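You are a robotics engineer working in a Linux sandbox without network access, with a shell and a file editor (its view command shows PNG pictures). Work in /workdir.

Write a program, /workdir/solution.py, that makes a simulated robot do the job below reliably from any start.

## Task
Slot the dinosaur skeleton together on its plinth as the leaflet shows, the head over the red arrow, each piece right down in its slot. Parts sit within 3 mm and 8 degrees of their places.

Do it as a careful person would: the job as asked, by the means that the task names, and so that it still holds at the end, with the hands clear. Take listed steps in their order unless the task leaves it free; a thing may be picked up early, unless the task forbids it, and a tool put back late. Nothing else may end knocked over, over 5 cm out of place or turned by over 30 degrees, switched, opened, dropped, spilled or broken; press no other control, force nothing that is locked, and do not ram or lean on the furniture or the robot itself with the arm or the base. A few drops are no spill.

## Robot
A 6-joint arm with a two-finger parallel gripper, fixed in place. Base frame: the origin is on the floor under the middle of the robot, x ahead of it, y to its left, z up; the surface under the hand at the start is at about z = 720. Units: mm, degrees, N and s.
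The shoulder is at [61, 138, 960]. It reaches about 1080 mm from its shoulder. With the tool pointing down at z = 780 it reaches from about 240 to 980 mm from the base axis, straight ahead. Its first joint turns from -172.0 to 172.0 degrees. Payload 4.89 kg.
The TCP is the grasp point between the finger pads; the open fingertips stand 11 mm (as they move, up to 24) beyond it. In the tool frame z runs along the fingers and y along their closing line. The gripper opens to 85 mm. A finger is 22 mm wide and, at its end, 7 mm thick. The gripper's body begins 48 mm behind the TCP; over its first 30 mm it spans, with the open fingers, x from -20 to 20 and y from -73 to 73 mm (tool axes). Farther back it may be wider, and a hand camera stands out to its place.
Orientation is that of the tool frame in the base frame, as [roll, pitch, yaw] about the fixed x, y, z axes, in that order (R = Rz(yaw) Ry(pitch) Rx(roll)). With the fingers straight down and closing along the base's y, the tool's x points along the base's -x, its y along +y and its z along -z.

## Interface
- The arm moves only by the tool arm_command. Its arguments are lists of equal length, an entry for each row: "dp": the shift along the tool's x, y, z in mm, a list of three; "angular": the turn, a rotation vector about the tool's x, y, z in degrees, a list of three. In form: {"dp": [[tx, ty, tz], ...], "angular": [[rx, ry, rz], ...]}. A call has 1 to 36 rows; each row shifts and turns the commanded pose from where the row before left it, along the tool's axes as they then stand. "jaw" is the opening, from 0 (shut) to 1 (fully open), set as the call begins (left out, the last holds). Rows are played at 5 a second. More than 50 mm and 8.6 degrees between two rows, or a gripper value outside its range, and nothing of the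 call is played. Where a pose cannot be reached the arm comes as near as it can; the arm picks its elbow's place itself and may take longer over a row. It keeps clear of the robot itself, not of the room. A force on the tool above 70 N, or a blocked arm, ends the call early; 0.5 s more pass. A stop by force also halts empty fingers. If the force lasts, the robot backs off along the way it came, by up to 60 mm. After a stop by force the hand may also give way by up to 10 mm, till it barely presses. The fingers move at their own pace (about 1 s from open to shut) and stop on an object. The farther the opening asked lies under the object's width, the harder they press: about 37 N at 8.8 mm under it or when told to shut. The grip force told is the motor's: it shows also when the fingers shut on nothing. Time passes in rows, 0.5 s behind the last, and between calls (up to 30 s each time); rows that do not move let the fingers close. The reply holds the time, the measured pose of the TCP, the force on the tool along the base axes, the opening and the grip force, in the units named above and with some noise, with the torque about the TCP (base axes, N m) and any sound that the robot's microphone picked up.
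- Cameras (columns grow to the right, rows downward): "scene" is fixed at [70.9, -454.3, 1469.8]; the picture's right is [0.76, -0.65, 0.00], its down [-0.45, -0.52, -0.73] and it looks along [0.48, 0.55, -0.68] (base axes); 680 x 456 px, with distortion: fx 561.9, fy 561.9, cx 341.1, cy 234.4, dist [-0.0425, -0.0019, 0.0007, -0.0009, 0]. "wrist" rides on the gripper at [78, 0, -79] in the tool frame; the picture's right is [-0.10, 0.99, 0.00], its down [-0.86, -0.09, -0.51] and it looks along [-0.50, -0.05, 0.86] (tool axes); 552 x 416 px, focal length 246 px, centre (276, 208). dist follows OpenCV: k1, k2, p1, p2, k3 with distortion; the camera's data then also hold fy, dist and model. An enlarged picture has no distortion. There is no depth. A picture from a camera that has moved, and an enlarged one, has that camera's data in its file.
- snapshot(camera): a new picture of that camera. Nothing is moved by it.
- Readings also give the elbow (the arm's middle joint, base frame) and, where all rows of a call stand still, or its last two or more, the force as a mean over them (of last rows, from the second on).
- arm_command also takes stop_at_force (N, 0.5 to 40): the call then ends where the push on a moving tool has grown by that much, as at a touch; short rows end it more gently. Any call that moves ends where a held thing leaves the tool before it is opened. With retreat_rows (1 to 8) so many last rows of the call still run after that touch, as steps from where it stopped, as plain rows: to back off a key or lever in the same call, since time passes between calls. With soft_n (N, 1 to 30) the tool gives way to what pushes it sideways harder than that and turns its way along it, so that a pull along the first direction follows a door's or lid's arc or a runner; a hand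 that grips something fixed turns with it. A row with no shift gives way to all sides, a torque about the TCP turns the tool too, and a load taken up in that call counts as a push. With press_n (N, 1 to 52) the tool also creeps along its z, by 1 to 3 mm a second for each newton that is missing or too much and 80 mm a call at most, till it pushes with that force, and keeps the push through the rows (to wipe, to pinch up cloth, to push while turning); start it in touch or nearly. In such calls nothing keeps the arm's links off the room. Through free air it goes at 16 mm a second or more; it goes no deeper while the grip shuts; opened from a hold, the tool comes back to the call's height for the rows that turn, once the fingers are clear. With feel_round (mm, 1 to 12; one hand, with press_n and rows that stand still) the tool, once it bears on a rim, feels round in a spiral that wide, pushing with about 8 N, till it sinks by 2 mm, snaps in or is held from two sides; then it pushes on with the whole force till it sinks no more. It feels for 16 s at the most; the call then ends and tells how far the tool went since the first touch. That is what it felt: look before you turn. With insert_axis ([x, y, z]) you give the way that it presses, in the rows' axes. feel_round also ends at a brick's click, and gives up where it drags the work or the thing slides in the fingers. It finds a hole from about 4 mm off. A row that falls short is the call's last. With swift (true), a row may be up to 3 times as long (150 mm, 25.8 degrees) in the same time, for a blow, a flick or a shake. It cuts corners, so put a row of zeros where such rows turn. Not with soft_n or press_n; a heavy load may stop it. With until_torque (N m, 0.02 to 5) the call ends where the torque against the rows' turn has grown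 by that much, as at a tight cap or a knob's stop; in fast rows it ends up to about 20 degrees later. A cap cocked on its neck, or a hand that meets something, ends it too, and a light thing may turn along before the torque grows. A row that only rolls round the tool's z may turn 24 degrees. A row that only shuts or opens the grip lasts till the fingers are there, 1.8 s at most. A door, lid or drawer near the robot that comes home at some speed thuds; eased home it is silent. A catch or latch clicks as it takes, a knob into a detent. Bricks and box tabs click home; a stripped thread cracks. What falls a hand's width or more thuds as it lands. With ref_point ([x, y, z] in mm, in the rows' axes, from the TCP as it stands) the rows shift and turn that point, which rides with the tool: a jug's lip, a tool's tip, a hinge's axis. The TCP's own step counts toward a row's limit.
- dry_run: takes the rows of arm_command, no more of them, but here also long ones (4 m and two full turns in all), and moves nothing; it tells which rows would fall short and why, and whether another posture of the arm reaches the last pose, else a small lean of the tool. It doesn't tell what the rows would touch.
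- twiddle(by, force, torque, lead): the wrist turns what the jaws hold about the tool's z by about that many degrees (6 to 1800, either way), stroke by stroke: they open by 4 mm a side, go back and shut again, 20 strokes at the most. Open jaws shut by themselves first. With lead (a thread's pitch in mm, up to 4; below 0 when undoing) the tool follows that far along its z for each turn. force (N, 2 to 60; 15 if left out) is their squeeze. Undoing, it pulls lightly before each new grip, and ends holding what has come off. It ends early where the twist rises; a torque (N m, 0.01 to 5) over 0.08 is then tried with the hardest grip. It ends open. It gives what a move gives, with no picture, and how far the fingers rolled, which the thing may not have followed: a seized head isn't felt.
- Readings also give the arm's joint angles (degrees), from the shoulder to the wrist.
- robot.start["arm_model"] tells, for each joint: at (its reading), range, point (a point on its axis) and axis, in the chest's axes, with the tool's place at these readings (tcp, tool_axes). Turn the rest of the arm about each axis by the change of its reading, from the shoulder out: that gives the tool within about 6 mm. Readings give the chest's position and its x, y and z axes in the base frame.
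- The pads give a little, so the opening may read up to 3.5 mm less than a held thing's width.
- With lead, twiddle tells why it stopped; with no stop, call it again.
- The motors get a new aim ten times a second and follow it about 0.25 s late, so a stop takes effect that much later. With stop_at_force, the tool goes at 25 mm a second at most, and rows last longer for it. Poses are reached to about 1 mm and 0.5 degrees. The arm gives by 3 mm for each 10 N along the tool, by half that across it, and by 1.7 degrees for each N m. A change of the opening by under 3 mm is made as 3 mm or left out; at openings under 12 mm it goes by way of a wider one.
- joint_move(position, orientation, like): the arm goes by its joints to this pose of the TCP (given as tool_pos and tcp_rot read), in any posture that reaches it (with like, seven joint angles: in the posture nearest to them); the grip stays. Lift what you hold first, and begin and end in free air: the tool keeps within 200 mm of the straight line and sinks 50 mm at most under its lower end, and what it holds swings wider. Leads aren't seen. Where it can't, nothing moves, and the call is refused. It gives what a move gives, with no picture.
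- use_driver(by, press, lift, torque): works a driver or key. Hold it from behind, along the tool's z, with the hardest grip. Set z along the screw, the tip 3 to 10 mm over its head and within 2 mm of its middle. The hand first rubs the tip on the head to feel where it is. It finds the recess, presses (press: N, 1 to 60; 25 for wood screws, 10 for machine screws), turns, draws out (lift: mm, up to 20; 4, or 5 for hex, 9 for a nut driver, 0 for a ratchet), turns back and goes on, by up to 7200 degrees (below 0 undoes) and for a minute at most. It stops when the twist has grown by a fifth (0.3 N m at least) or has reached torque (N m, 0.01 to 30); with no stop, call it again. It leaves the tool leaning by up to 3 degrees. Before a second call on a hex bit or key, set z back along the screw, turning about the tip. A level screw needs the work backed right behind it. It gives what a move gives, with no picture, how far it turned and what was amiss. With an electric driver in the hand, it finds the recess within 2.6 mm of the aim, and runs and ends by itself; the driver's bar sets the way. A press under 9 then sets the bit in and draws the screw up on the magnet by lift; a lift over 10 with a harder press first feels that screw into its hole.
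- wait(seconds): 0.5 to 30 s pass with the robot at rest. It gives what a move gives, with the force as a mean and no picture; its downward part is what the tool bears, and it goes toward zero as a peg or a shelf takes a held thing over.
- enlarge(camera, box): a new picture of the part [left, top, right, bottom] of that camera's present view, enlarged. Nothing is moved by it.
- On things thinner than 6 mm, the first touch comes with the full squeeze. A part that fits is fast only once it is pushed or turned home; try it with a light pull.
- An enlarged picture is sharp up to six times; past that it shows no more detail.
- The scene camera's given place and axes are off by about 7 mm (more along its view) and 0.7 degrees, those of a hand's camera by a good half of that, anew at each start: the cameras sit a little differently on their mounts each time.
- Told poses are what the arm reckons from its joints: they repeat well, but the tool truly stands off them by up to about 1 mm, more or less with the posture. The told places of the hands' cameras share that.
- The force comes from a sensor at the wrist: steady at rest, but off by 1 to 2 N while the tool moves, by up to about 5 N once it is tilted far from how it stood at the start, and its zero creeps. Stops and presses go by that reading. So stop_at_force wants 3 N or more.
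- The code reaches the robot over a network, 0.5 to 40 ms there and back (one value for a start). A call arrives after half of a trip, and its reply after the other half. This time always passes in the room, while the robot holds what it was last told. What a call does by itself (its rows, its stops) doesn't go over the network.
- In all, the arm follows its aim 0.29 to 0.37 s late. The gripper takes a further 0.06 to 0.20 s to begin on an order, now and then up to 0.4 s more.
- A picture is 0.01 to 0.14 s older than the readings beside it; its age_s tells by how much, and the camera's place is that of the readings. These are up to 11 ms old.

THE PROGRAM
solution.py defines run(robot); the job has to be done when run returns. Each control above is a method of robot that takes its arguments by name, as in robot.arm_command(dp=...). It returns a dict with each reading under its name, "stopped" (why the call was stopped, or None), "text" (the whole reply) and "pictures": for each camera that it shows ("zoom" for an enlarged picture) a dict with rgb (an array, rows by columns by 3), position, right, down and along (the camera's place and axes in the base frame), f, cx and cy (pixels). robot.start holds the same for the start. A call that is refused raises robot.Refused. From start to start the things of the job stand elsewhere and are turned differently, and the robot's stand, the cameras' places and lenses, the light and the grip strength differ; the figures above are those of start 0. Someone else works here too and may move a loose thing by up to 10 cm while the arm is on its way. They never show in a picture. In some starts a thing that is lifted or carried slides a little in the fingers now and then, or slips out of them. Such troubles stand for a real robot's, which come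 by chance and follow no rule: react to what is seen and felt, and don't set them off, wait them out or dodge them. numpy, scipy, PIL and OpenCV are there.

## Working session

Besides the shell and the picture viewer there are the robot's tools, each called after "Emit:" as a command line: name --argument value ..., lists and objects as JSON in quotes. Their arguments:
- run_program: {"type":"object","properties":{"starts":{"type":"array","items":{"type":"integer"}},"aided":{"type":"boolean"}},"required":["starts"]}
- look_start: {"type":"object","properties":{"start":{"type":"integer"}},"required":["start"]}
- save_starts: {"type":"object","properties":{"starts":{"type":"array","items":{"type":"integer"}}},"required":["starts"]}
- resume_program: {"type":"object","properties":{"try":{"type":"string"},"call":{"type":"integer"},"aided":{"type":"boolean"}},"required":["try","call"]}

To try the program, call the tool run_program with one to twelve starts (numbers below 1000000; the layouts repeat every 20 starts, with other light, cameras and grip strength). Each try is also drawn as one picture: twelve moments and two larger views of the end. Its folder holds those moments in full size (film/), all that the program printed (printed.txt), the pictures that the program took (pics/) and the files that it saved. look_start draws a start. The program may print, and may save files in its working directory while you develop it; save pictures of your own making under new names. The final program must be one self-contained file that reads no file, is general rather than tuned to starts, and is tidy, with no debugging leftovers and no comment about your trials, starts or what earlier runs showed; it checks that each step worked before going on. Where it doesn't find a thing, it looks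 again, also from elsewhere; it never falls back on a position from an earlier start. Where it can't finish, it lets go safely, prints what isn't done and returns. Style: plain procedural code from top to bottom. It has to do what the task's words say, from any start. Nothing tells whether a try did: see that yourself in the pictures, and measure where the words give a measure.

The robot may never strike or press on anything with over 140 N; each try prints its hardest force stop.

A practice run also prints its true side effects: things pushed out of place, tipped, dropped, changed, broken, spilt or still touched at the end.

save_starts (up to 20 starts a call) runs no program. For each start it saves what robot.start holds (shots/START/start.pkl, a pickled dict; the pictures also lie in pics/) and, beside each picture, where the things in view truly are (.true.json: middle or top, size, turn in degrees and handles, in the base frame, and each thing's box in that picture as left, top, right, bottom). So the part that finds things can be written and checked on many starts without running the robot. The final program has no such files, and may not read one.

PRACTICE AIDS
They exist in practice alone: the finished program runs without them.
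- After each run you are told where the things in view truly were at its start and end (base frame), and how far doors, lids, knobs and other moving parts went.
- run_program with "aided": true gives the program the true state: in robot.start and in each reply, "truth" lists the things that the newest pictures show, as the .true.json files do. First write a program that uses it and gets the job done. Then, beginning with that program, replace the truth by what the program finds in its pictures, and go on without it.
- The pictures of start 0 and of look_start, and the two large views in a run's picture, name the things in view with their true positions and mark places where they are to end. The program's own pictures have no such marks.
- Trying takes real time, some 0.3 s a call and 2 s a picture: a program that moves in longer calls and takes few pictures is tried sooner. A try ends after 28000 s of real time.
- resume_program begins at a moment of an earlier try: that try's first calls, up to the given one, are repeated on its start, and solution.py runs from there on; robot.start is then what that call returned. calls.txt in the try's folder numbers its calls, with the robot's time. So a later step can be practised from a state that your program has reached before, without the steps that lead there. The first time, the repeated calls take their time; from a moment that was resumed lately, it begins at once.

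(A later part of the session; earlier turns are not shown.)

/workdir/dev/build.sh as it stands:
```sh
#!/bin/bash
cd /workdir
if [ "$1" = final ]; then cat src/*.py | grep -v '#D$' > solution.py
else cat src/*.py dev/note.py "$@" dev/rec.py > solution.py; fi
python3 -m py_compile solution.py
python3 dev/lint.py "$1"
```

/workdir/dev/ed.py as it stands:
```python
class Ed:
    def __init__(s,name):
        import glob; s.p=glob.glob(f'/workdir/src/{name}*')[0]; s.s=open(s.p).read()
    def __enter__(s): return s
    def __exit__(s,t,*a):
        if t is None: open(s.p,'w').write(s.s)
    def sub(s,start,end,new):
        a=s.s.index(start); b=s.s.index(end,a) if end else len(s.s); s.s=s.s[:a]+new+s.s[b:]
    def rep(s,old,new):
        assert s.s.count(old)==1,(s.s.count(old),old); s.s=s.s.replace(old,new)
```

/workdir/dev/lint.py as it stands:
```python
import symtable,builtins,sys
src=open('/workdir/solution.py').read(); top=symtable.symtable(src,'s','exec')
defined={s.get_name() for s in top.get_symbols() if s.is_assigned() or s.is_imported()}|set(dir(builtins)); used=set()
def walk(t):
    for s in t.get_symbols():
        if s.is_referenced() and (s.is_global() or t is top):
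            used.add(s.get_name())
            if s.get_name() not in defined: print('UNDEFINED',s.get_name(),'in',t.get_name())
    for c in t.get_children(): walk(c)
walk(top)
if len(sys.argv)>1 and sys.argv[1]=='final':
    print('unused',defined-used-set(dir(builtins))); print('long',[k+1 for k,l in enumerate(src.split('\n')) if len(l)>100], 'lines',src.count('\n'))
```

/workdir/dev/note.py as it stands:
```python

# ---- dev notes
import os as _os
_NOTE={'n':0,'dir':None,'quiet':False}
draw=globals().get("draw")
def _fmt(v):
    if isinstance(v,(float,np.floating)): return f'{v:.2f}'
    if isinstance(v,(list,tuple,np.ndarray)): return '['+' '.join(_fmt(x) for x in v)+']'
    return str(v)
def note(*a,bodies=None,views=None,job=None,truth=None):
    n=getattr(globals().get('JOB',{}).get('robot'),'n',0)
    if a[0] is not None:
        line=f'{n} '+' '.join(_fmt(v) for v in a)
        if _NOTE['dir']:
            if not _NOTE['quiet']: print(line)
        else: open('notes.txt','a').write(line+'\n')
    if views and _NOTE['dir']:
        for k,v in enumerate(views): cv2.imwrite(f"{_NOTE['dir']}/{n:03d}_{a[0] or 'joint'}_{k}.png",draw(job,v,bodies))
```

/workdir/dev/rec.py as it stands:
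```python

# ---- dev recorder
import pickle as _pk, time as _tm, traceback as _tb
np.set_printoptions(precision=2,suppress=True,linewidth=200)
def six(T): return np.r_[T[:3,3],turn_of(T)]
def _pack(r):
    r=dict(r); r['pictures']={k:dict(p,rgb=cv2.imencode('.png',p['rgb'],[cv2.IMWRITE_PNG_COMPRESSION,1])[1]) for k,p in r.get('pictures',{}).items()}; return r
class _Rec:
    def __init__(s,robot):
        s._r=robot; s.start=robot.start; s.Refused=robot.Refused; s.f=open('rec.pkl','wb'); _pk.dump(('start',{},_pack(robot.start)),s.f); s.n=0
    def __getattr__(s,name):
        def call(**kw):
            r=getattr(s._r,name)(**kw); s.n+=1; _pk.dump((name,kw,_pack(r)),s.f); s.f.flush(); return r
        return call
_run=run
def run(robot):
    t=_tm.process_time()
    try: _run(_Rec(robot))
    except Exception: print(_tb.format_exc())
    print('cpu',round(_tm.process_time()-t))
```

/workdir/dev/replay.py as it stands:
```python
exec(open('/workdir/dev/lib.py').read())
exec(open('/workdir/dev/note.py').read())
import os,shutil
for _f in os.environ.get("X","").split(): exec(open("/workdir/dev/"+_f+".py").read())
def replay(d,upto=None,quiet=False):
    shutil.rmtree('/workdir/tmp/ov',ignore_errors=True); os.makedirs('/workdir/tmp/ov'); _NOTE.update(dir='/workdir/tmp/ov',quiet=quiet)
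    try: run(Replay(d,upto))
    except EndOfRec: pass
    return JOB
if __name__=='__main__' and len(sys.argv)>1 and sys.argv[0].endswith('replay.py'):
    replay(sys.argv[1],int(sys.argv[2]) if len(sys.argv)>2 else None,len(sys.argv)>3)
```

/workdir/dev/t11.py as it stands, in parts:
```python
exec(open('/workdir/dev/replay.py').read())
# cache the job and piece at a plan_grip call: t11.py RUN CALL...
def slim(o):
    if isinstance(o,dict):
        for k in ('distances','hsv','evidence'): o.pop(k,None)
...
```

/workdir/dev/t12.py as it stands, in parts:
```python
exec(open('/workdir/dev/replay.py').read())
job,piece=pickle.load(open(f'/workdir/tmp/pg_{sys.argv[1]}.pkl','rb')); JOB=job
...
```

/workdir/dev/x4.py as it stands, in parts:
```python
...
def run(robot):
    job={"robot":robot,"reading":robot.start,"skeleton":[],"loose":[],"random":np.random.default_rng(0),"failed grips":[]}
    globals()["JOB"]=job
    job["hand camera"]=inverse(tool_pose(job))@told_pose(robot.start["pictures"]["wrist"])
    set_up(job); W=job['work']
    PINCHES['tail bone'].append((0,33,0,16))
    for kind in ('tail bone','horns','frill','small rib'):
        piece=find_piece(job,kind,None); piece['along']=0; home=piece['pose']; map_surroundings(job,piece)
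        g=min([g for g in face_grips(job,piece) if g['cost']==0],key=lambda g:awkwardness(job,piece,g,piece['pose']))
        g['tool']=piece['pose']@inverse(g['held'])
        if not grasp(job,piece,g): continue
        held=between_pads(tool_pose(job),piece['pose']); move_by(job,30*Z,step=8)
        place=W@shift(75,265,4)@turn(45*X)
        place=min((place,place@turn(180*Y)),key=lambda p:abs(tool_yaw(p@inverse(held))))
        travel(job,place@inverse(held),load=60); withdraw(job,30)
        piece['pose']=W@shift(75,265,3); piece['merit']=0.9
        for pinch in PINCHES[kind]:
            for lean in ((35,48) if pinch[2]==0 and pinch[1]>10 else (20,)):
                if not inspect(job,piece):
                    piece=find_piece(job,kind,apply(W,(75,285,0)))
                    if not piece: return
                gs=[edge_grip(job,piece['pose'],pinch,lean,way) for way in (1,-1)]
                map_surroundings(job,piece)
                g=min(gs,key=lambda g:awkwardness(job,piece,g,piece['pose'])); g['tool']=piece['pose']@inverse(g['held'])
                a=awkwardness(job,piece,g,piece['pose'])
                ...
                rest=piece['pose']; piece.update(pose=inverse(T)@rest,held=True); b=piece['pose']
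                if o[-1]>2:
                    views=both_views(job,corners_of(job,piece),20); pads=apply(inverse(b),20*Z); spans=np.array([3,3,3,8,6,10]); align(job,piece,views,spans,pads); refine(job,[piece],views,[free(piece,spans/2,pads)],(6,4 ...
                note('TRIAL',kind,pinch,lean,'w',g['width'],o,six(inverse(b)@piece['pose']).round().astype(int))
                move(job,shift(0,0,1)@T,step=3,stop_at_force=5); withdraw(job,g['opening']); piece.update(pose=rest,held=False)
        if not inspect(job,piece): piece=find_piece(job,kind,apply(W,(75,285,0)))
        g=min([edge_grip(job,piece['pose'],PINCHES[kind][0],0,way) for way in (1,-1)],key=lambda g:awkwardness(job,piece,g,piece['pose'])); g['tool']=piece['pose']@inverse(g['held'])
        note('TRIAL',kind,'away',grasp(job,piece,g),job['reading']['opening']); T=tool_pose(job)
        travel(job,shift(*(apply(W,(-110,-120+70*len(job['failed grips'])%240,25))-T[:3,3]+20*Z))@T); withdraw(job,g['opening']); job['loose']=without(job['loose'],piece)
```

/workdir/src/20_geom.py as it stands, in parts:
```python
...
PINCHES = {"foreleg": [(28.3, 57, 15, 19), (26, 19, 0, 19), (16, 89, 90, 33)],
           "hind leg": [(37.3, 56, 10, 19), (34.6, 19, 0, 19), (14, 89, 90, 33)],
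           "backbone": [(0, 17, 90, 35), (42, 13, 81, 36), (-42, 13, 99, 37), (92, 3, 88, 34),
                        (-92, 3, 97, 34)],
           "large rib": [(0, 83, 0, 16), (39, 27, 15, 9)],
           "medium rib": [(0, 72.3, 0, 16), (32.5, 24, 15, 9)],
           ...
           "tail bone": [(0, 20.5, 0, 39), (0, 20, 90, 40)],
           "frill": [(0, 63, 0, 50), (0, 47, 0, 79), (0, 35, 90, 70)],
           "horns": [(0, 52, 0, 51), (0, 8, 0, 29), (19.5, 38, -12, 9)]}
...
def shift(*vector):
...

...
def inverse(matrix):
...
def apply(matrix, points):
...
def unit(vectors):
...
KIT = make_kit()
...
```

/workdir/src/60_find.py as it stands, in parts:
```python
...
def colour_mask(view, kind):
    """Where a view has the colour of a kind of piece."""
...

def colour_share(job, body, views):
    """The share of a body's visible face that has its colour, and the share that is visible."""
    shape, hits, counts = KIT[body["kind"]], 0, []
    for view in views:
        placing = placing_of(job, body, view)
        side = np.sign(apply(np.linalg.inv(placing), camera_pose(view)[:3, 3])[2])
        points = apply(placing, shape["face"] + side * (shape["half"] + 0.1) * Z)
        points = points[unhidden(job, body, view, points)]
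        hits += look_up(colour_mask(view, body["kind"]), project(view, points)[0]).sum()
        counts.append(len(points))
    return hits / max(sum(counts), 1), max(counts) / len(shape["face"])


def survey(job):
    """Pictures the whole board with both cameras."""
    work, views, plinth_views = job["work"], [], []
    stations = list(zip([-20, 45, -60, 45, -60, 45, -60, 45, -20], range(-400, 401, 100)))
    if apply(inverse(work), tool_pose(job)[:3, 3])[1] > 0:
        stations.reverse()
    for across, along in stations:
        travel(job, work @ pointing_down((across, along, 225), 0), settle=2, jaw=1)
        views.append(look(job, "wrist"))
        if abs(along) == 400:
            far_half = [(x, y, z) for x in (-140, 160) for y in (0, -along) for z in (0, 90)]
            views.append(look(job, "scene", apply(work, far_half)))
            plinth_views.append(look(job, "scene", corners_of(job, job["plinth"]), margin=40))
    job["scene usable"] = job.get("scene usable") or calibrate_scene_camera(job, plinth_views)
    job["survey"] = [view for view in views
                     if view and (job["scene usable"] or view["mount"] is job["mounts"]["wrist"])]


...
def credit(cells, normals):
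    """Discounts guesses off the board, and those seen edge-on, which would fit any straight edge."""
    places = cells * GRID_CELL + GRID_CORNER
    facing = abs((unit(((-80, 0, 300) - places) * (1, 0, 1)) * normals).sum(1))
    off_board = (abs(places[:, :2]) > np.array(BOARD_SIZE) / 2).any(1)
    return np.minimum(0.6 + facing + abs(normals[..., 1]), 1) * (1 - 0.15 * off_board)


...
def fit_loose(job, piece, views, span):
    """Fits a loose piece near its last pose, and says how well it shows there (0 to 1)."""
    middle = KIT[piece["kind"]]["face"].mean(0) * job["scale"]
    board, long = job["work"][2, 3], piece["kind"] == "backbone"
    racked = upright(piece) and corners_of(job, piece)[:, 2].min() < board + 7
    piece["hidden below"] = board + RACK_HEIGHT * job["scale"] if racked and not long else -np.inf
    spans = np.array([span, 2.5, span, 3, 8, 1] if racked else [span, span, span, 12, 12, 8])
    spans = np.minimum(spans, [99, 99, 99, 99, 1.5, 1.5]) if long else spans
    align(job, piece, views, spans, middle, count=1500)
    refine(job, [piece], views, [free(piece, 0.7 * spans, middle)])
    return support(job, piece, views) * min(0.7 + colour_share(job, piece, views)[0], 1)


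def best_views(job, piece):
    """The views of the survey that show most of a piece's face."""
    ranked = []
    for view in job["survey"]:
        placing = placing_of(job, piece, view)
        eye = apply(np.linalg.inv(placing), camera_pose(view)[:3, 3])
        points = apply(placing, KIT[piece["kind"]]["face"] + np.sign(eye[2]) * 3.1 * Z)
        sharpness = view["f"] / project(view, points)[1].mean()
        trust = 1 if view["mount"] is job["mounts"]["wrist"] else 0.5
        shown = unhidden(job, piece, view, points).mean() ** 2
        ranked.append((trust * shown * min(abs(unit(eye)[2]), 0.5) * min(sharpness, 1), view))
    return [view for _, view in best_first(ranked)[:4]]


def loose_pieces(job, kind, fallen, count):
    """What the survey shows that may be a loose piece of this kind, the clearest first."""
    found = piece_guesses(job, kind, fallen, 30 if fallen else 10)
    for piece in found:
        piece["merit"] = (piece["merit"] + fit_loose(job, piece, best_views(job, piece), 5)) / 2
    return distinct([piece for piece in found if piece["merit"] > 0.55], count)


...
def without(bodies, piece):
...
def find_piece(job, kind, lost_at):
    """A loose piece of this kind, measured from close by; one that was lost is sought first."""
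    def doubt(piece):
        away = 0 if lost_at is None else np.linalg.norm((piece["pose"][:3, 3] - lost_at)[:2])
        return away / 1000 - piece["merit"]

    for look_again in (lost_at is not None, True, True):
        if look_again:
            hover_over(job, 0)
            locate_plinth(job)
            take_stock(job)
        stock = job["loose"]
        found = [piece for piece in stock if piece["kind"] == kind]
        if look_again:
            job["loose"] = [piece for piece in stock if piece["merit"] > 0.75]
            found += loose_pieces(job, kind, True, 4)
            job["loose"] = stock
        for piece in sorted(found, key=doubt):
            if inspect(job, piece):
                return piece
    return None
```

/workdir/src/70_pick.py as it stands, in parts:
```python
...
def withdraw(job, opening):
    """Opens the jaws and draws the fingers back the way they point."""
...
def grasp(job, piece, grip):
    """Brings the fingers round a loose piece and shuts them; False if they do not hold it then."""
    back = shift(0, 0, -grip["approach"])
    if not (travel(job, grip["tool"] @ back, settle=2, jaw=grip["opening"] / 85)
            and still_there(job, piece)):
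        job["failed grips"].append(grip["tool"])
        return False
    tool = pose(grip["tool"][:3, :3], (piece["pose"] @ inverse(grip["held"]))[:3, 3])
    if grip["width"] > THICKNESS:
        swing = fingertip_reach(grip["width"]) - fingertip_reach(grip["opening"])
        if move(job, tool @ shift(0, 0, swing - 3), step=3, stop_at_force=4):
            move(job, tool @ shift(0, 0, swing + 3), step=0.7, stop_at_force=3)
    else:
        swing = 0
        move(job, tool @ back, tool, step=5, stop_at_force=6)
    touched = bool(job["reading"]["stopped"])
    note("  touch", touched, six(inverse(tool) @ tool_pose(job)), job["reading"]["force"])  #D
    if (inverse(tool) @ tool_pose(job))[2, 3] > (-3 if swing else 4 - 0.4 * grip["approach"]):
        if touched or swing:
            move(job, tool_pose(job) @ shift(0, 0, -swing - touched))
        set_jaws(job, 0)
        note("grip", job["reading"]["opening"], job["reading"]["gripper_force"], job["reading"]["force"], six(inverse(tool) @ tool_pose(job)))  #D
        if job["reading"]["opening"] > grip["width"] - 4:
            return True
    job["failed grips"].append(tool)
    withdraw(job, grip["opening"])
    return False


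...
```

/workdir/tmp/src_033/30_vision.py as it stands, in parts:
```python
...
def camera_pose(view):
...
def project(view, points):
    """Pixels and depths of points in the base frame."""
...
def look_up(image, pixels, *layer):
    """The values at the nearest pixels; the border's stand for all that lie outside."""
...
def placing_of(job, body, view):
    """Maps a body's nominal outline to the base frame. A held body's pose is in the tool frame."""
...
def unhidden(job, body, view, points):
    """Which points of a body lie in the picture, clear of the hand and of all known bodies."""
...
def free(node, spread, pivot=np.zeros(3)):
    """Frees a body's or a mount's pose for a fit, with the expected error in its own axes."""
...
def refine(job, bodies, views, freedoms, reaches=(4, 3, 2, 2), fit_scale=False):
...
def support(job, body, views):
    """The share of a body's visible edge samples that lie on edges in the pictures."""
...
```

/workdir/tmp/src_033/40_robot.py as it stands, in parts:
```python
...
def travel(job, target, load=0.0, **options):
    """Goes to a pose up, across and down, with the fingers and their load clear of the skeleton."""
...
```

```bash
cd /workdir && cat > /tmp/e.py <<'EOF'
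import sys; sys.path.insert(0,'/workdir/dev')
from ed import Ed
with Ed('20') as e:
    e.rep('[(0, 63, 0, 50), (0, 47, 0, 79), (0, 35, 90, 70)]','[(0, 47, 0, 79), (0, 35, 90, 70), (1.3, 32.6, 59, 76)]')
with Ed('70') as e:
    e.rep('(-3 if swing else','(swing - 2.5 if swing else')
with Ed('60') as e:
    e.rep('''    facing = abs((unit(((-80, 0, 300) - places) * (1, 0, 1)) * normals).sum(1))
''','''    facing = abs((unit(np.minimum((-80, 0, 300) - places, (20, 0, 300)) * (1, 0, 1)) * normals).sum(1))
''')
    e.rep('''middle, count=1500)
    refine(job, [piece], views, [free(piece, 0.7 * spans, middle)])
    return support(job, piece, views) * min(0.7 + colour_share(job, piece, views)[0], 1)
''','''middle, count=60 * span ** 2)
    refine(job, [piece], views, [free(piece, 0.7 * spans, middle)])
    openness = np.median([abs(facing(job, piece, view)) for view in views])
    return (support(job, piece, views) * min(0.7 + colour_share(job, piece, views), 1)
            * min(0.6 + 2 * openness, 1))
''')
    e.sub('def colour_share','def survey','''def facing(job, body, view):
    """The cosine between a plate's z axis and the way from its middle to the camera."""
    eye = apply(np.linalg.inv(placing_of(job, body, view)), camera_pose(view)[:3, 3])
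    return unit(eye - KIT[body["kind"]]["face"].mean(0))[2]


def visible_face(job, body, view):
    """The sample points on a plate's face that show in a view."""
    shape = KIT[body["kind"]]
    face = shape["face"] + np.sign(facing(job, body, view)) * (shape["half"] + 0.1) * Z
    points = apply(placing_of(job, body, view), face)
    return points[unhidden(job, body, view, points)]


def colour_share(job, body, views):
    """The share of a body's visible face that has its colour."""
    hits = [look_up(colour_mask(view, body["kind"]), project(view, visible_face(job, body, view))[0])
            for view in views]
    return np.mean([False, *np.concatenate(hits)])


''')
    e.sub('''        placing = placing_of(job, piece, view)
        eye = apply''','''    return [view for _, view in best_first''','''        sharpness = min(view["f"] / project(view, piece["pose"][:3, 3])[1], 1)
        trust = 1 if view["mount"] is job["mounts"]["wrist"] else 0.5
        shown = len(visible_face(job, piece, view)) ** 2 * min(abs(facing(job, piece, view)), 0.5)
        ranked.append((trust * shown * sharpness, view))
''')
    e.rep('''    facing = abs((unit(np''','''    openness = abs((unit(np''')
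    e.rep('0.6 + facing + abs','0.6 + openness + abs')
    e.rep('def loose_pieces(job, kind, fallen, count):','def loose_pieces(job, kind, fallen, count=30):')
    e.rep('loose_pieces(job, kind, True, 4)','loose_pieces(job, kind, True)')
    e.rep('sorted(found, key=doubt):','sorted(found, key=doubt)[:6]:')
s=open('/workdir/dev/x4.py').read()
s=s.replace("('tail bone','horns','frill','small rib')","('foreleg','large rib','medium rib','small rib','horns','tail bone')")
s=s.replace("piece=find_piece(job,kind,None);","job['loose']=[p for p in job['loose'] if p['kind']!=kind or apply(inverse(W),p['pose'][:3,3])[1]<0]; piece=find_piece(job,kind,None);")
s=s.replace("        for pinch in PINCHES[kind]:","        for pinch in PINCHES[kind][:{'foreleg':0,'large rib':0}.get(kind,9)]:")
s=s.replace("(-110,-120+70*len(job['failed grips'])%240,25)","(-40,-470,15)").replace("        place=W@shift(75,265,4)","        if kind in('foreleg','large rib'):\n            travel(job,W@shift(-40,-470,2)@inverse(shift(*(inverse(W)@home)[:3,3]))@inverse(W)@home@inverse(held),load=110); withdraw(job,30); job['loose']=without(job['loose'],piece); continue\n        place=W@shift(75,265,4)")
open('/workdir/dev/x4.py','w').write(s)
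EOF
python3 /tmp/e.py; dev/build.sh dev/x4.py; cp -r src tmp/src_034
```

```text
(no output)
```

Emit:
run_program --starts '[3,18]' --aided true

```text
start 3: the program ran to its end; ended at 794 s after 435 calls; force stops 0; side effects: none; picture: runs/034_start3/film.png
truly, at the start (base frame, mm): hind leg piece middle [614.0, 68.0, 772.0], turned -92.0 degrees; foreleg piece middle [597.0, -314.0, 772.0], turned 88.0 degrees; backbone middle [765.0, -73.0, 752.0], turned 88.0 degrees; small rib middle [618.0, 162.0, 753.0], turned -93.0 degrees; medium rib middle [594.0, -377.0, 759.0], turned 88.0 degrees; large rib middle [617.0, 131.0, 764.0], turned -92.0 degrees; large rib middle [592.0, -440.0, 764.0], turned 88.0 degrees; medium rib middle [621.0, 225.0, 759.0], turned 88.0 degrees; small rib middle [599.0, -283.0, 753.0], turned 88.0 degrees; tail bone middle [615.0, 99.0, 740.0], turned 88.0 degrees; tail bone middle [619.0, 194.0, 740.0], turned 88.0 degrees; tail bone middle [593.0, -408.0, 740.0], turned 89.0 degrees; neck frill middle [723.0, -390.0, 754.0], turned 88.0 degrees; horn piece middle [595.0, -346.0, 747.0], turned -93.0 degrees
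truly, at the end (base frame, mm): foreleg piece middle [589.0, -639.0, 713.0], turned -111.0 degrees; backbone middle [765.0, -73.0, 752.0], turned 88.0 degrees; medium rib middle [590.0, -610.0, 718.0], turned -82.0 degrees; large rib middle [586.0, -704.0, 713.0], turned -88.0 degrees; medium rib middle [621.0, 225.0, 759.0], turned 88.0 degrees; small rib middle [587.0, -605.0, 724.0], turned -82.0 degrees; tail bone middle [593.0, -408.0, 740.0], turned 89.0 degrees; neck frill middle [723.0, -390.0, 754.0], turned 88.0 degrees; horn piece middle [748.0, 174.0, 721.0], turned -133.0 degrees; leaflet middle [936.0, -223.0, 843.0], turned -88.0 degrees; dinosaur plinth middle [652.0, -109.0, 728.0], turned -92.0 degrees; black work board middle [648.0, -109.0, 722.0], turned -92.0 degrees
cpu 318

start 18: the program ran to its end; ended at 892 s after 486 calls; force stops 0; side effects: none; picture: runs/034_start18/film.png
truly, at the start (base frame, mm): hind leg piece middle [541.0, 187.0, 780.0], turned 96.0 degrees; foreleg piece middle [591.0, -267.0, 780.0], turned 96.0 degrees; backbone middle [723.0, 4.0, 760.0], turned 96.0 degrees; small rib middle [537.0, 219.0, 761.0], turned 96.0 degrees; medium rib middle [598.0, -331.0, 767.0], turned 96.0 degrees; large rib middle [548.0, 123.0, 772.0], turned 96.0 degrees; large rib middle [608.0, -413.0, 769.0], turned -83.0 degrees; medium rib middle [531.0, 303.0, 764.0], turned 94.0 degrees; small rib middle [588.0, -235.0, 761.0], turned 96.0 degrees; tail bone middle [545.0, 155.0, 748.0], turned 96.0 degrees; tail bone middle [534.0, 251.0, 748.0], turned 96.0 degrees; tail bone middle [602.0, -363.0, 748.0], turned 96.0 degrees; neck frill middle [731.0, -324.0, 762.0], turned 96.0 degrees; horn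 piece middle [593.0, -299.0, 754.0], turned 96.0 degrees; dinosaur plinth middle [615.0, -51.0, 735.0], turned -84.0 degrees; black work board middle [610.0, -51.0, 729.0], turned -84.0 degrees
truly, at the end (base frame, mm): hind leg piece middle [541.0, 187.0, 780.0], turned 96.0 degrees; backbone middle [723.0, 4.0, 760.0], turned 96.0 degrees; small rib middle [537.0, 219.0, 761.0], turned 96.0 degrees; large rib middle [548.0, 123.0, 772.0], turned 96.0 degrees; medium rib middle [531.0, 303.0, 764.0], turned 94.0 degrees; tail bone middle [545.0, 155.0, 748.0], turned 96.0 degrees; tail bone middle [534.0, 251.0, 748.0], turned 96.0 degrees; tail bone middle [602.0, -363.0, 748.0], turned 96.0 degrees; neck frill middle [731.0, -324.0, 762.0], turned 96.0 degrees; horn piece middle [664.0, 245.0, 728.0], turned 14.0 degrees; dinosaur plinth middle [615.0, -51.0, 735.0], turned -84.0 degrees; black work board middle [610.0, -51.0, 729.0], turned -84.0 degrees
cpu 446
```

```bash
cd /workdir && for s in 3 18; do grep -h -E 'TRIAL|stock' runs/034_start$s/notes.txt | cut -c1-100 | sed -E 's/stock.*/stock/' | tr '\n' ';' | sed 's/TRIAL/\n/g'; echo; done
```

```text
40 stock;92 
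 medium rib [0 72.30 0 16] 35 w 15.32 [14.90 14.90 14.90] [1 1 0 0 0 0];111 
 medium rib [0 72.30 0 16] 48 w 15.32 [14.90 14.90 14.90] [1 0 1 0 1 0];130 
 medium rib [32.50 24 15 9] 20 w 8.62 [8.40 8.40 8.40] [1 2 1 0 1 -1];145 
 medium rib away True 16.40;177 
 small rib [0 61 0 16] 35 w 15.32 [15.20 15.20 15.20] [0 0 1 0 1 0];196 
 small rib [0 61 0 16] 48 w 15.32 [14.30 14.30 14.30] [0 0 1 0 1 0];215 
 small rib [26 14 5 9] 20 w 8.62 [8.70 8.70 8.70] [0 2 0 0 1 -3];230 
 small rib away True 16.40;277 stock;338 stock;399 stock;
40 stock;92 
 medium rib [0 72.30 0 16] 35 w 15.72 [15.70 15.70 15.70] [0 0 2 -1 -1 0];103 
 medium rib [0 72.30 0 16] 48 FAIL;134 stock;150 
 medium rib [32.50 24 15 9] 20 w 8.84 [8.80 8.80 8.80] [0 2 0 0 0 -2];165 
 medium rib away True 16.70;212 stock;228 
 small rib [0 61 0 16] 35 w 15.72 [15.10 15.10 15.10] [0 0 -1 1 -3 0];247 
 small rib [0 61 0 16] 48 w 15.72 [15.10 15.10 15.10] [0 0 -1 1 -2 1];266 
 small rib [26 14 5 9] 20 w 8.84 [8.50 8.50 8.50] [-2 5 2 0 0 -4];281 
 small rib away True 16.70;328 stock;389 stock;450 stock;
```

```bash
cd /workdir && awk '$1>=236 && $1<=315' runs/034_start3/notes.txt | cut -c1-110; awk '$1>=100 && $1<=103' runs/034_start18/notes.txt | cut -c1-160;  awk '$1>=295 && $1<=345' runs/034_start18/notes.txt | cut -c1-110; (X=x4 timeout 570 python3 dev/t11.py 034_start3 277 2>&1 | tail -3); ls tmp/ov | tail -8
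```

```text
238 inspect horns 0.76 0.89 [-46.42 -238.29 1.83 90.18 -0.24 0.05]
240 seen 0.92 0.38
241   touch False [-0.42 0.28 -0.28 0.10 -0.20 0.15] [-0.20 0.70 0.50]
242 grip 5.60 32.80 [0.00 0.60 -0.30] [-0.52 0.28 -0.28 -0.20 0.20 0.15]
252 inspect horns 0.90 0.45 [76.59 261.85 0.57 4.72 -5.67 -12.45]
255 plinth [0.98 0.94] [0.02 0.42 -0.21 -0.01]
277 stock 14 [hi88 ba80 la84 me81 sm77 sm57 fr85 ho58 ta84 ta81 ta79]
283 inspect horns 0.79 0.60 [75.56 262.02 1.94 -2.37 -1.80 -17.07]
289 inspect horns 0.64 0.40 [-21.09 337.37 13.41 89.81 -89.35 44.96]
295 inspect horns 0.65 0.37 [-81.28 335.47 -0.46 90.56 81.13 -47.77]
301 inspect horns 0.63 0.35 [-55.79 336.83 0.75 89.68 70.08 -36.01]
307 inspect horns 0.58 0.41 [-24.51 329.02 16.31 -37.52 46.15 100.75]
313 inspect horns 0.62 0.39 [-77.18 331.66 20.22 -43.07 -21.99 -60.54]
101 inspect medium rib 0.90 0.71 [73.95 268.56 2.15 0.43 -1.36 -0.01]
103 seen 0.12 0.92
103 TRIAL medium rib [0 72.30 0 16] 48 FAIL
303 inspect horns 0.90 0.54 [74.92 262.74 2.43 0.65 -2.08 -14.15]
306 plinth [0.98 0.97] [0.16 0.05 0.11 0.01]
328 stock 14 [hi84 ba77 la85 me80 sm71 fr80 ho55 ta82 ta80 ta78]
334 inspect horns 0.93 0.49 [72.63 263.28 2.06 26.56 176.22 0.87]
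340 inspect horns 0.69 0.33 [-102.54 237.48 9.94 12.92 67.77 19.06]
    found += loose_pieces(job, kind, True)
             ~~~~~~~~~~~~^^^^^^^^^^^^^^^^^
TypeError: loose_pieces() missing 1 required positional argument: 'count'
238_inspect_0.png
238_inspect_1.png
240_seen_0.png
252_inspect_0.png
252_inspect_1.png
252_inspect_2.png
255_plinth_0.png
255_plinth_1.png
```

```bash
cd /workdir && ls tmp/ov | head -30 && wc -l src/* && cat dev/build.sh
```

```text
044_inspect_0.png
044_inspect_1.png
046_seen_0.png
056_inspect_0.png
056_inspect_1.png
058_seen_0.png
068_inspect_0.png
068_inspect_1.png
070_seen_0.png
082_inspect_0.png
082_inspect_1.png
082_inspect_2.png
084_seen_0.png
101_inspect_0.png
101_inspect_1.png
101_inspect_2.png
103_seen_0.png
120_inspect_0.png
120_inspect_1.png
120_inspect_2.png
122_seen_0.png
139_inspect_0.png
139_inspect_1.png
139_inspect_2.png
141_seen_0.png
153_inspect_0.png
153_inspect_1.png
155_seen_0.png
167_inspect_0.png
167_inspect_1.png
   12 src/00_head.py
   47 src/10_models.py
  243 src/20_geom.py
  225 src/30_vision.py
  113 src/40_robot.py
  131 src/50_calib.py
  312 src/60_find.py
  359 src/70_pick.py
  333 src/80_place.py
   87 src/90_run.py
 1862 total
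#!/bin/bash
cd /workdir
if [ "$1" = final ]; then cat src/*.py | grep -v '#D$' > solution.py
else cat src/*.py dev/note.py "$@" dev/rec.py > solution.py; fi
python3 -m py_compile solution.py
python3 dev/lint.py "$1"
```

```bash
cd /workdir && cat src/60_find*
```

```text
# ---------------------------------------------------------------- finding loose pieces

def hsv_of(view):
    if "hsv" not in view:
        view["hsv"] = cv2.cvtColor(cv2.GaussianBlur(view["rgb"], (0, 0), 0.8) / 255,
                                   cv2.COLOR_RGB2HSV)
    return view["hsv"].transpose(2, 0, 1)


def colour_mask(view, kind):
    """Where a view has the colour of a kind of piece."""
    hue, saturation, _ = hsv_of(view)
    hue_from, hue_to, palest, deepest = COLOURS[kind]
    return ((hue - hue_from) % 360 <= hue_to - hue_from) & (palest <= saturation) & (
        saturation <= deepest)


def facing(job, body, view):
    """The cosine between a plate's z axis and the way from its middle to the camera."""
    eye = apply(np.linalg.inv(placing_of(job, body, view)), camera_pose(view)[:3, 3])
    return unit(eye - KIT[body["kind"]]["face"].mean(0))[2]


def visible_face(job, body, view):
    """The sample points on a plate's face that show in a view."""
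    shape = KIT[body["kind"]]
    face = shape["face"] + np.sign(facing(job, body, view)) * (shape["half"] + 0.1) * Z
    points = apply(placing_of(job, body, view), face)
    return points[unhidden(job, body, view, points)]


def colour_share(job, body, views):
    """The share of a body's visible face that has its colour."""
    hits = [look_up(colour_mask(view, body["kind"]), project(view, visible_face(job, body, view))[0])
            for view in views]
    return np.mean([False, *np.concatenate(hits)])


def survey(job):
    """Pictures the whole board with both cameras."""
    work, views, plinth_views = job["work"], [], []
    stations = list(zip([-20, 45, -60, 45, -60, 45, -60, 45, -20], range(-400, 401, 100)))
    if apply(inverse(work), tool_pose(job)[:3, 3])[1] > 0:
        stations.reverse()
    for across, along in stations:
        travel(job, work @ pointing_down((across, along, 225), 0), settle=2, jaw=1)
        views.append(look(job, "wrist"))
        if abs(along) == 400:
            far_half = [(x, y, z) for x in (-140, 160) for y in (0, -along) for z in (0, 90)]
            views.append(look(job, "scene", apply(work, far_half)))
            plinth_views.append(look(job, "scene", corners_of(job, job["plinth"]), margin=40))
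    job["scene usable"] = job.get("scene usable") or calibrate_scene_camera(job, plinth_views)
    job["survey"] = [view for view in views
                     if view and (job["scene usable"] or view["mount"] is job["mounts"]["wrist"])]


def grid_points(job, height):
    """The grid's points, in the base frame, at a height over the board."""
    layer = GRID_CELL * np.indices((*GRID_SIZE[:2], 1))[..., 0].transpose(1, 2, 0)
    return apply(job["work"], layer + (*GRID_CORNER[:2], height))


def uncovered(job, view):
    """A mask of what the hand and the known pieces leave free of a view."""
    rows, columns = np.indices(np.array(view["rgb"].shape[:2]) // 8 + 1)
    rays = (8 * np.c_[columns.ravel(), rows.ravel()] + 4 - view["centre"]) / view["f"]
    points = apply(camera_pose(view), 3000 * np.c_[rays, np.ones(len(rays))])
    eye = camera_pose(view)[:3, 3]
    hidden = np.any([hidden_by(shape, placing, points, eye) for shape, placing in view["hand"]], 0)
    pixels = np.dstack(np.indices(view["rgb"].shape[:2])[::-1])
    mask = ~look_up(hidden.reshape(rows.shape), pixels // 8) & in_picture(view, pixels)
    mask = mask.astype(np.uint8)
    for body in job["skeleton"][1:] + job["loose"]:
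        shape, placing = KIT[body["kind"]], placing_of(job, body, view)
        for z in np.linspace(-shape["half"], shape["half"], 7):
            outline = project(view, apply(placing, np.insert(shape["outline"], 2, z, 1)))[0]
            cv2.fillPoly(mask, [np.round(outline).astype(np.int32)], 0)
    return mask


def evidence_in(view):
    """For each pixel, in percent: its nearness to an edge along each tangent, and its colours."""
    if "evidence" not in view:
        rows, columns = np.indices(view["rgb"].shape[:2])
        rays = (np.dstack([columns, rows]) - view["centre"]) / view["f"]
        layers = []
        for tangent in TANGENTS @ camera_pose(view)[:3, :3]:
            x, y = (tangent[:2] - tangent[2] * rays).transpose(2, 0, 1)
            gap = edge_distances(view)[rows, columns, direction_bin(y, -x)].astype(np.float32)
            layers.append(np.clip(1.3 - gap / 3, 0, 1))
        layers += [colour_mask(view, kind) for kind in COLOURS] + [np.ones(rows.shape)]
        view["evidence"] = np.dstack([(100 * layer).astype(np.uint8) for layer in layers])
    return view["evidence"]


def chart(job):
    """The survey's mean evidence at each point of the grid, apart from the known pieces."""
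    images = [evidence_in(view) * uncovered(job, view)[..., None] for view in job["survey"]]
    levels = []
    for level in range(GRID_SIZE[2]):
        points = grid_points(job, GRID_CORNER[2] + level * GRID_CELL)
        total = sum(look_up(image, project(view, points)[0]).astype(np.float32)
                    for view, image in zip(job["survey"], images))
        levels.append((100 * total / (total[..., -1:] + 70)).astype(np.uint8))
    return np.stack(levels, 2)


def probes(job, kind, turns):
    """Where, for each turn of a piece, the survey should show its edges and colour, or should not.

    Gives offsets in grid cells from the piece's origin, and the evidence's channels.
    """
    shape, colour = KIT[kind], len(TANGENTS) + list(COLOURS).index(kind)
    rim = shape["edges"][shape["edges"][:, 1, 2] == 0]
    rim, face = rim[np.random.default_rng(0).permutation(len(rim))[:90]], shape["face"][:30]
    points = np.vstack([rim[:, 0], face, rim[:30, 0] + 6 * (rim[:30, 2] + rim[:30, 3])])
    channels = np.full((len(turns), len(points)), colour)
    channels[:, :90] = abs(rim[:, 1] @ (TANGENTS @ turns).transpose(0, 2, 1)).argmax(2)
    return points @ turns.transpose(0, 2, 1) * job["scale"] / GRID_CELL, channels


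def credit(cells, normals):
    """Discounts guesses off the board, and those seen edge-on, which would fit any straight edge."""
    places = cells * GRID_CELL + GRID_CORNER
    openness = abs((unit(np.minimum((-80, 0, 300) - places, (20, 0, 300)) * (1, 0, 1)) * normals).sum(1))
    off_board = (abs(places[:, :2]) > np.array(BOARD_SIZE) / 2).any(1)
    return np.minimum(0.6 + openness + abs(normals[..., 1]), 1) * (1 - 0.15 * off_board)


def postures(kind, fallen):
    """Turns that a loose piece may have in the work frame: standing, or also lying and leaning."""
    if not fallen:
        yaws = np.arange(0, 360, 0.25) if kind == "backbone" else np.arange(0, 180, 0.5)
        angles = np.c_[yaws, 0 * yaws + 90, 0 * yaws]
    else:
        random, count = np.random.default_rng(0), 20000
        angles = random.uniform(-180, 180, (count, 3))
        angles[::2, 1] = random.normal(0, 18, count // 2) + random.choice([0, 180], count // 2)
        level = slice(None) if kind == "backbone" else slice(1, None, 4)
        angles[level, 2] *= 0.04
    return Rotation.from_euler("ZXZ", angles, degrees=True).as_matrix()


def rough_guesses(job, evidence, kind, fallen):
    """Tries each posture with a point of the piece's rim on each of the likeliest edge points."""
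    strides, colour = np.array(evidence.strides[:3]), len(TANGENTS) + list(COLOURS).index(kind)
    seeds = []
    for channel in range(len(TANGENTS)):
        likely = evidence[..., channel] * np.minimum(evidence[..., colour] + 15.0, 50)
        seeds.append(np.c_[np.unravel_index(np.argpartition(-likely, 4000, None)[:4000], GRID_SIZE)])
    lowest, highest = (-12, 150) if fallen else (-3, 6)
    found = {}
    for turns in np.array_split(postures(kind, fallen), 20):
        for axes, offsets, channels in zip(turns, *probes(job, kind, turns)):
            anchor = job["random"].integers(90)
            cells = seeds[channels[anchor]]
            foot = (KIT[kind]["outline"] @ axes[2, :2]).min() * job["scale"] + GRID_CORNER[2]
            foot = foot + (cells[:, 2] - offsets[anchor, 2]) * GRID_CELL
            cells = cells[(foot > lowest) & (foot < highest)]
            steps = np.round(offsets - offsets[anchor]).astype(int) @ strides + channels
            first = evidence.take(cells @ strides + steps[:16, None], mode="wrap").sum(0, np.int16)
            cells = cells[np.argsort(first, kind="stable")[-40:]]
            scores = evidence.take((cells @ strides)[:, None] + steps, mode="wrap") @ PROBE_WEIGHTS
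            middles = cells - offsets[anchor] + offsets.mean(0)
            scores *= credit(middles, axes[:, 2])
            for k in np.argsort(-scores)[:2 if fallen else 20]:
                guess = scores[k], axes, cells[k] - offsets[anchor]
                found.setdefault(tuple(middles[k, :2] // 8), []).append(guess)
    best = [guess for group in found.values() for guess in best_first(group)[:6 if fallen else 3]]
    return best_first(best)[:500]


def best_first(entries):
    return sorted(entries, key=lambda entry: -entry[0])


def piece_guesses(job, kind, fallen, count):
    """The likeliest poses of a loose piece by the survey, each bettered in small random steps."""
    evidence, random = chart(job), job["random"]
    scores, turns, origins = map(np.array, zip(*rough_guesses(job, evidence, kind, fallen)))
    middle = KIT[kind]["face"].mean(0) * job["scale"] / GRID_CELL
    swing = np.array([5, 1, 1] if kind == "backbone" else [5, 5, 5]) * (1 if fallen else Y)
    for size in np.linspace(1, 0.2, 150):
        twists, steps = size * random.normal(size=(2, len(turns), 3))
        tried = turns @ Rotation.from_rotvec(swing * twists, degrees=True).as_matrix()
        moved = origins + (turns - tried) @ middle + steps * (0.6, 0.6, 0.6 * fallen)
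        offsets, channels = probes(job, kind, tried)
        cells = np.round(offsets + moved[:, None]).astype(int) @ evidence.strides[:3]
        new = evidence.take(cells + channels, mode="wrap") @ PROBE_WEIGHTS
        new *= credit(moved + tried @ middle, tried[..., 2])
        better = new > scores
        scores[better], turns[better], origins[better] = new[better], tried[better], moved[better]
    places = [job["work"] @ pose(axes, origin * GRID_CELL + GRID_CORNER)
              for axes, origin in zip(turns, origins)]
    return distinct([{"kind": kind, "pose": place, "merit": score / 100, "held": False}
                     for place, score in zip(places, scores)], count)


def distinct(pieces, count):
    """The best few of some guesses at a piece, without those that repeat a better one."""
    kept = []
    for piece in sorted(pieces, key=lambda piece: -piece["merit"]):
        if len(kept) < count and all(distance(piece["kind"], piece["pose"], other["pose"]) > 15
                                     for other in kept):
            kept.append(piece)
    return kept


def distance(kind, first, second):
    """How far apart two poses put a piece's outline, at most; its symmetry is allowed for."""
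    outline = np.c_[KIT[kind]["outline"], 0 * KIT[kind]["outline"][:, 0]]
    ways = [1] if kind in ("backbone", "plinth") else [1, -1]
    return min(np.linalg.norm(apply(first, outline) - apply(second, outline * (way, 1, 1)),
                              axis=1).max() for way in ways)


def upright(piece):
    return piece["pose"][2, 1] > 0.985


def fit_loose(job, piece, views, span):
    """Fits a loose piece near its last pose, and says how well it shows there (0 to 1)."""
    middle = KIT[piece["kind"]]["face"].mean(0) * job["scale"]
    board, long = job["work"][2, 3], piece["kind"] == "backbone"
    racked = upright(piece) and corners_of(job, piece)[:, 2].min() < board + 7
    piece["hidden below"] = board + RACK_HEIGHT * job["scale"] if racked and not long else -np.inf
    spans = np.array([span, 2.5, span, 3, 8, 1] if racked else [span, span, span, 12, 12, 8])
    spans = np.minimum(spans, [99, 99, 99, 99, 1.5, 1.5]) if long else spans
    align(job, piece, views, spans, middle, count=60 * span ** 2)
    refine(job, [piece], views, [free(piece, 0.7 * spans, middle)])
    openness = np.median([abs(facing(job, piece, view)) for view in views])
    return (support(job, piece, views) * min(0.7 + colour_share(job, piece, views), 1)
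            * min(0.6 + 2 * openness, 1))


def best_views(job, piece):
    """The views of the survey that show most of a piece's face."""
    ranked = []
    for view in job["survey"]:
        sharpness = min(view["f"] / project(view, piece["pose"][:3, 3])[1], 1)
        trust = 1 if view["mount"] is job["mounts"]["wrist"] else 0.5
        shown = len(visible_face(job, piece, view)) ** 2 * min(abs(facing(job, piece, view)), 0.5)
        ranked.append((trust * shown * sharpness, view))
    return [view for _, view in best_first(ranked)[:4]]


def loose_pieces(job, kind, fallen, count=30):
    """What the survey shows that may be a loose piece of this kind, the clearest first."""
    found = piece_guesses(job, kind, fallen, 30 if fallen else 10)
    for piece in found:
        piece["merit"] = (piece["merit"] + fit_loose(job, piece, best_views(job, piece), 5)) / 2
    return distinct([piece for piece in found if piece["merit"] > 0.55], count)


def take_stock(job):
    """Surveys the board and notes the standing pieces that are still to be slotted in."""
    survey(job)
    job["loose"] = []
    wanted = [kind for kind, _ in STEPS[len(job["skeleton"]) - 1:]]
    for kind in COLOURS:
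        if kind in wanted:
            job["loose"] += loose_pieces(job, kind, False, wanted.count(kind))
    note("stock", len(wanted), [p["kind"][:2] + "%.0f" % (100 * p["merit"]) for p in job["loose"]])  #D


def without(bodies, piece):
    return [body for body in bodies if body is not piece]


def inspect(job, piece):
    """Measures a loose piece from several sides; False, and it is forgotten, if it is not there."""
    middle, ahead = corners_of(job, piece).mean(0), job["work"][:3, 0]
    middle[2] = clear_height(job)
    side = unit(piece["pose"][:3, 2] * (1, 1, 0)) if upright(piece) else job["work"][:3, 1]
    side = 85 * side * np.copysign(1, side @ (tool_pose(job)[:3, 3] - middle))
    outward = 60 * ahead * np.sign(ahead @ (middle - job["work"][:3, 3]))
    job["loose"] = [other for other in job["loose"] if other["kind"] != piece["kind"]
                    or np.linalg.norm((corners_of(job, other).mean(0) - middle)[:2]) > 20]
    piece["views"] = []
    for offset in (side, -side) if upright(piece) else (side, outward, -side):
        station = middle + offset - 30 * ahead
        station -= ahead * max(ahead @ (station - job["work"][:3, 3]) - LEAFLET_FOOT - 30, 0)
        travel(job, pointing_down(station, heading(ahead)), settle=2, jaw=1)
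        piece["views"] += filter(None, [look(job, "wrist", corners_of(job, piece), margin=20)])
    merit = fit_loose(job, piece, piece["views"], 8) if piece["views"] else 0
    note("inspect", piece["kind"], piece["merit"], merit, six(inverse(job["work"]) @ piece["pose"]), bodies=[piece], views=piece["views"], job=job)  #D
    if merit > 0.62:
        job["loose"].append(piece)
    return merit > 0.62


def find_piece(job, kind, lost_at):
    """A loose piece of this kind, measured from close by; one that was lost is sought first."""
    def doubt(piece):
        away = 0 if lost_at is None else np.linalg.norm((piece["pose"][:3, 3] - lost_at)[:2])
        return away / 1000 - piece["merit"]

    for look_again in (lost_at is not None, True, True):
        if look_again:
            hover_over(job, 0)
            locate_plinth(job)
            take_stock(job)
        stock = job["loose"]
        found = [piece for piece in stock if piece["kind"] == kind]
        if look_again:
            job["loose"] = [piece for piece in stock if piece["merit"] > 0.75]
            found += loose_pieces(job, kind, True)
            job["loose"] = stock
        for piece in sorted(found, key=doubt)[:6]:
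            if inspect(job, piece):
                return piece
    return None
```

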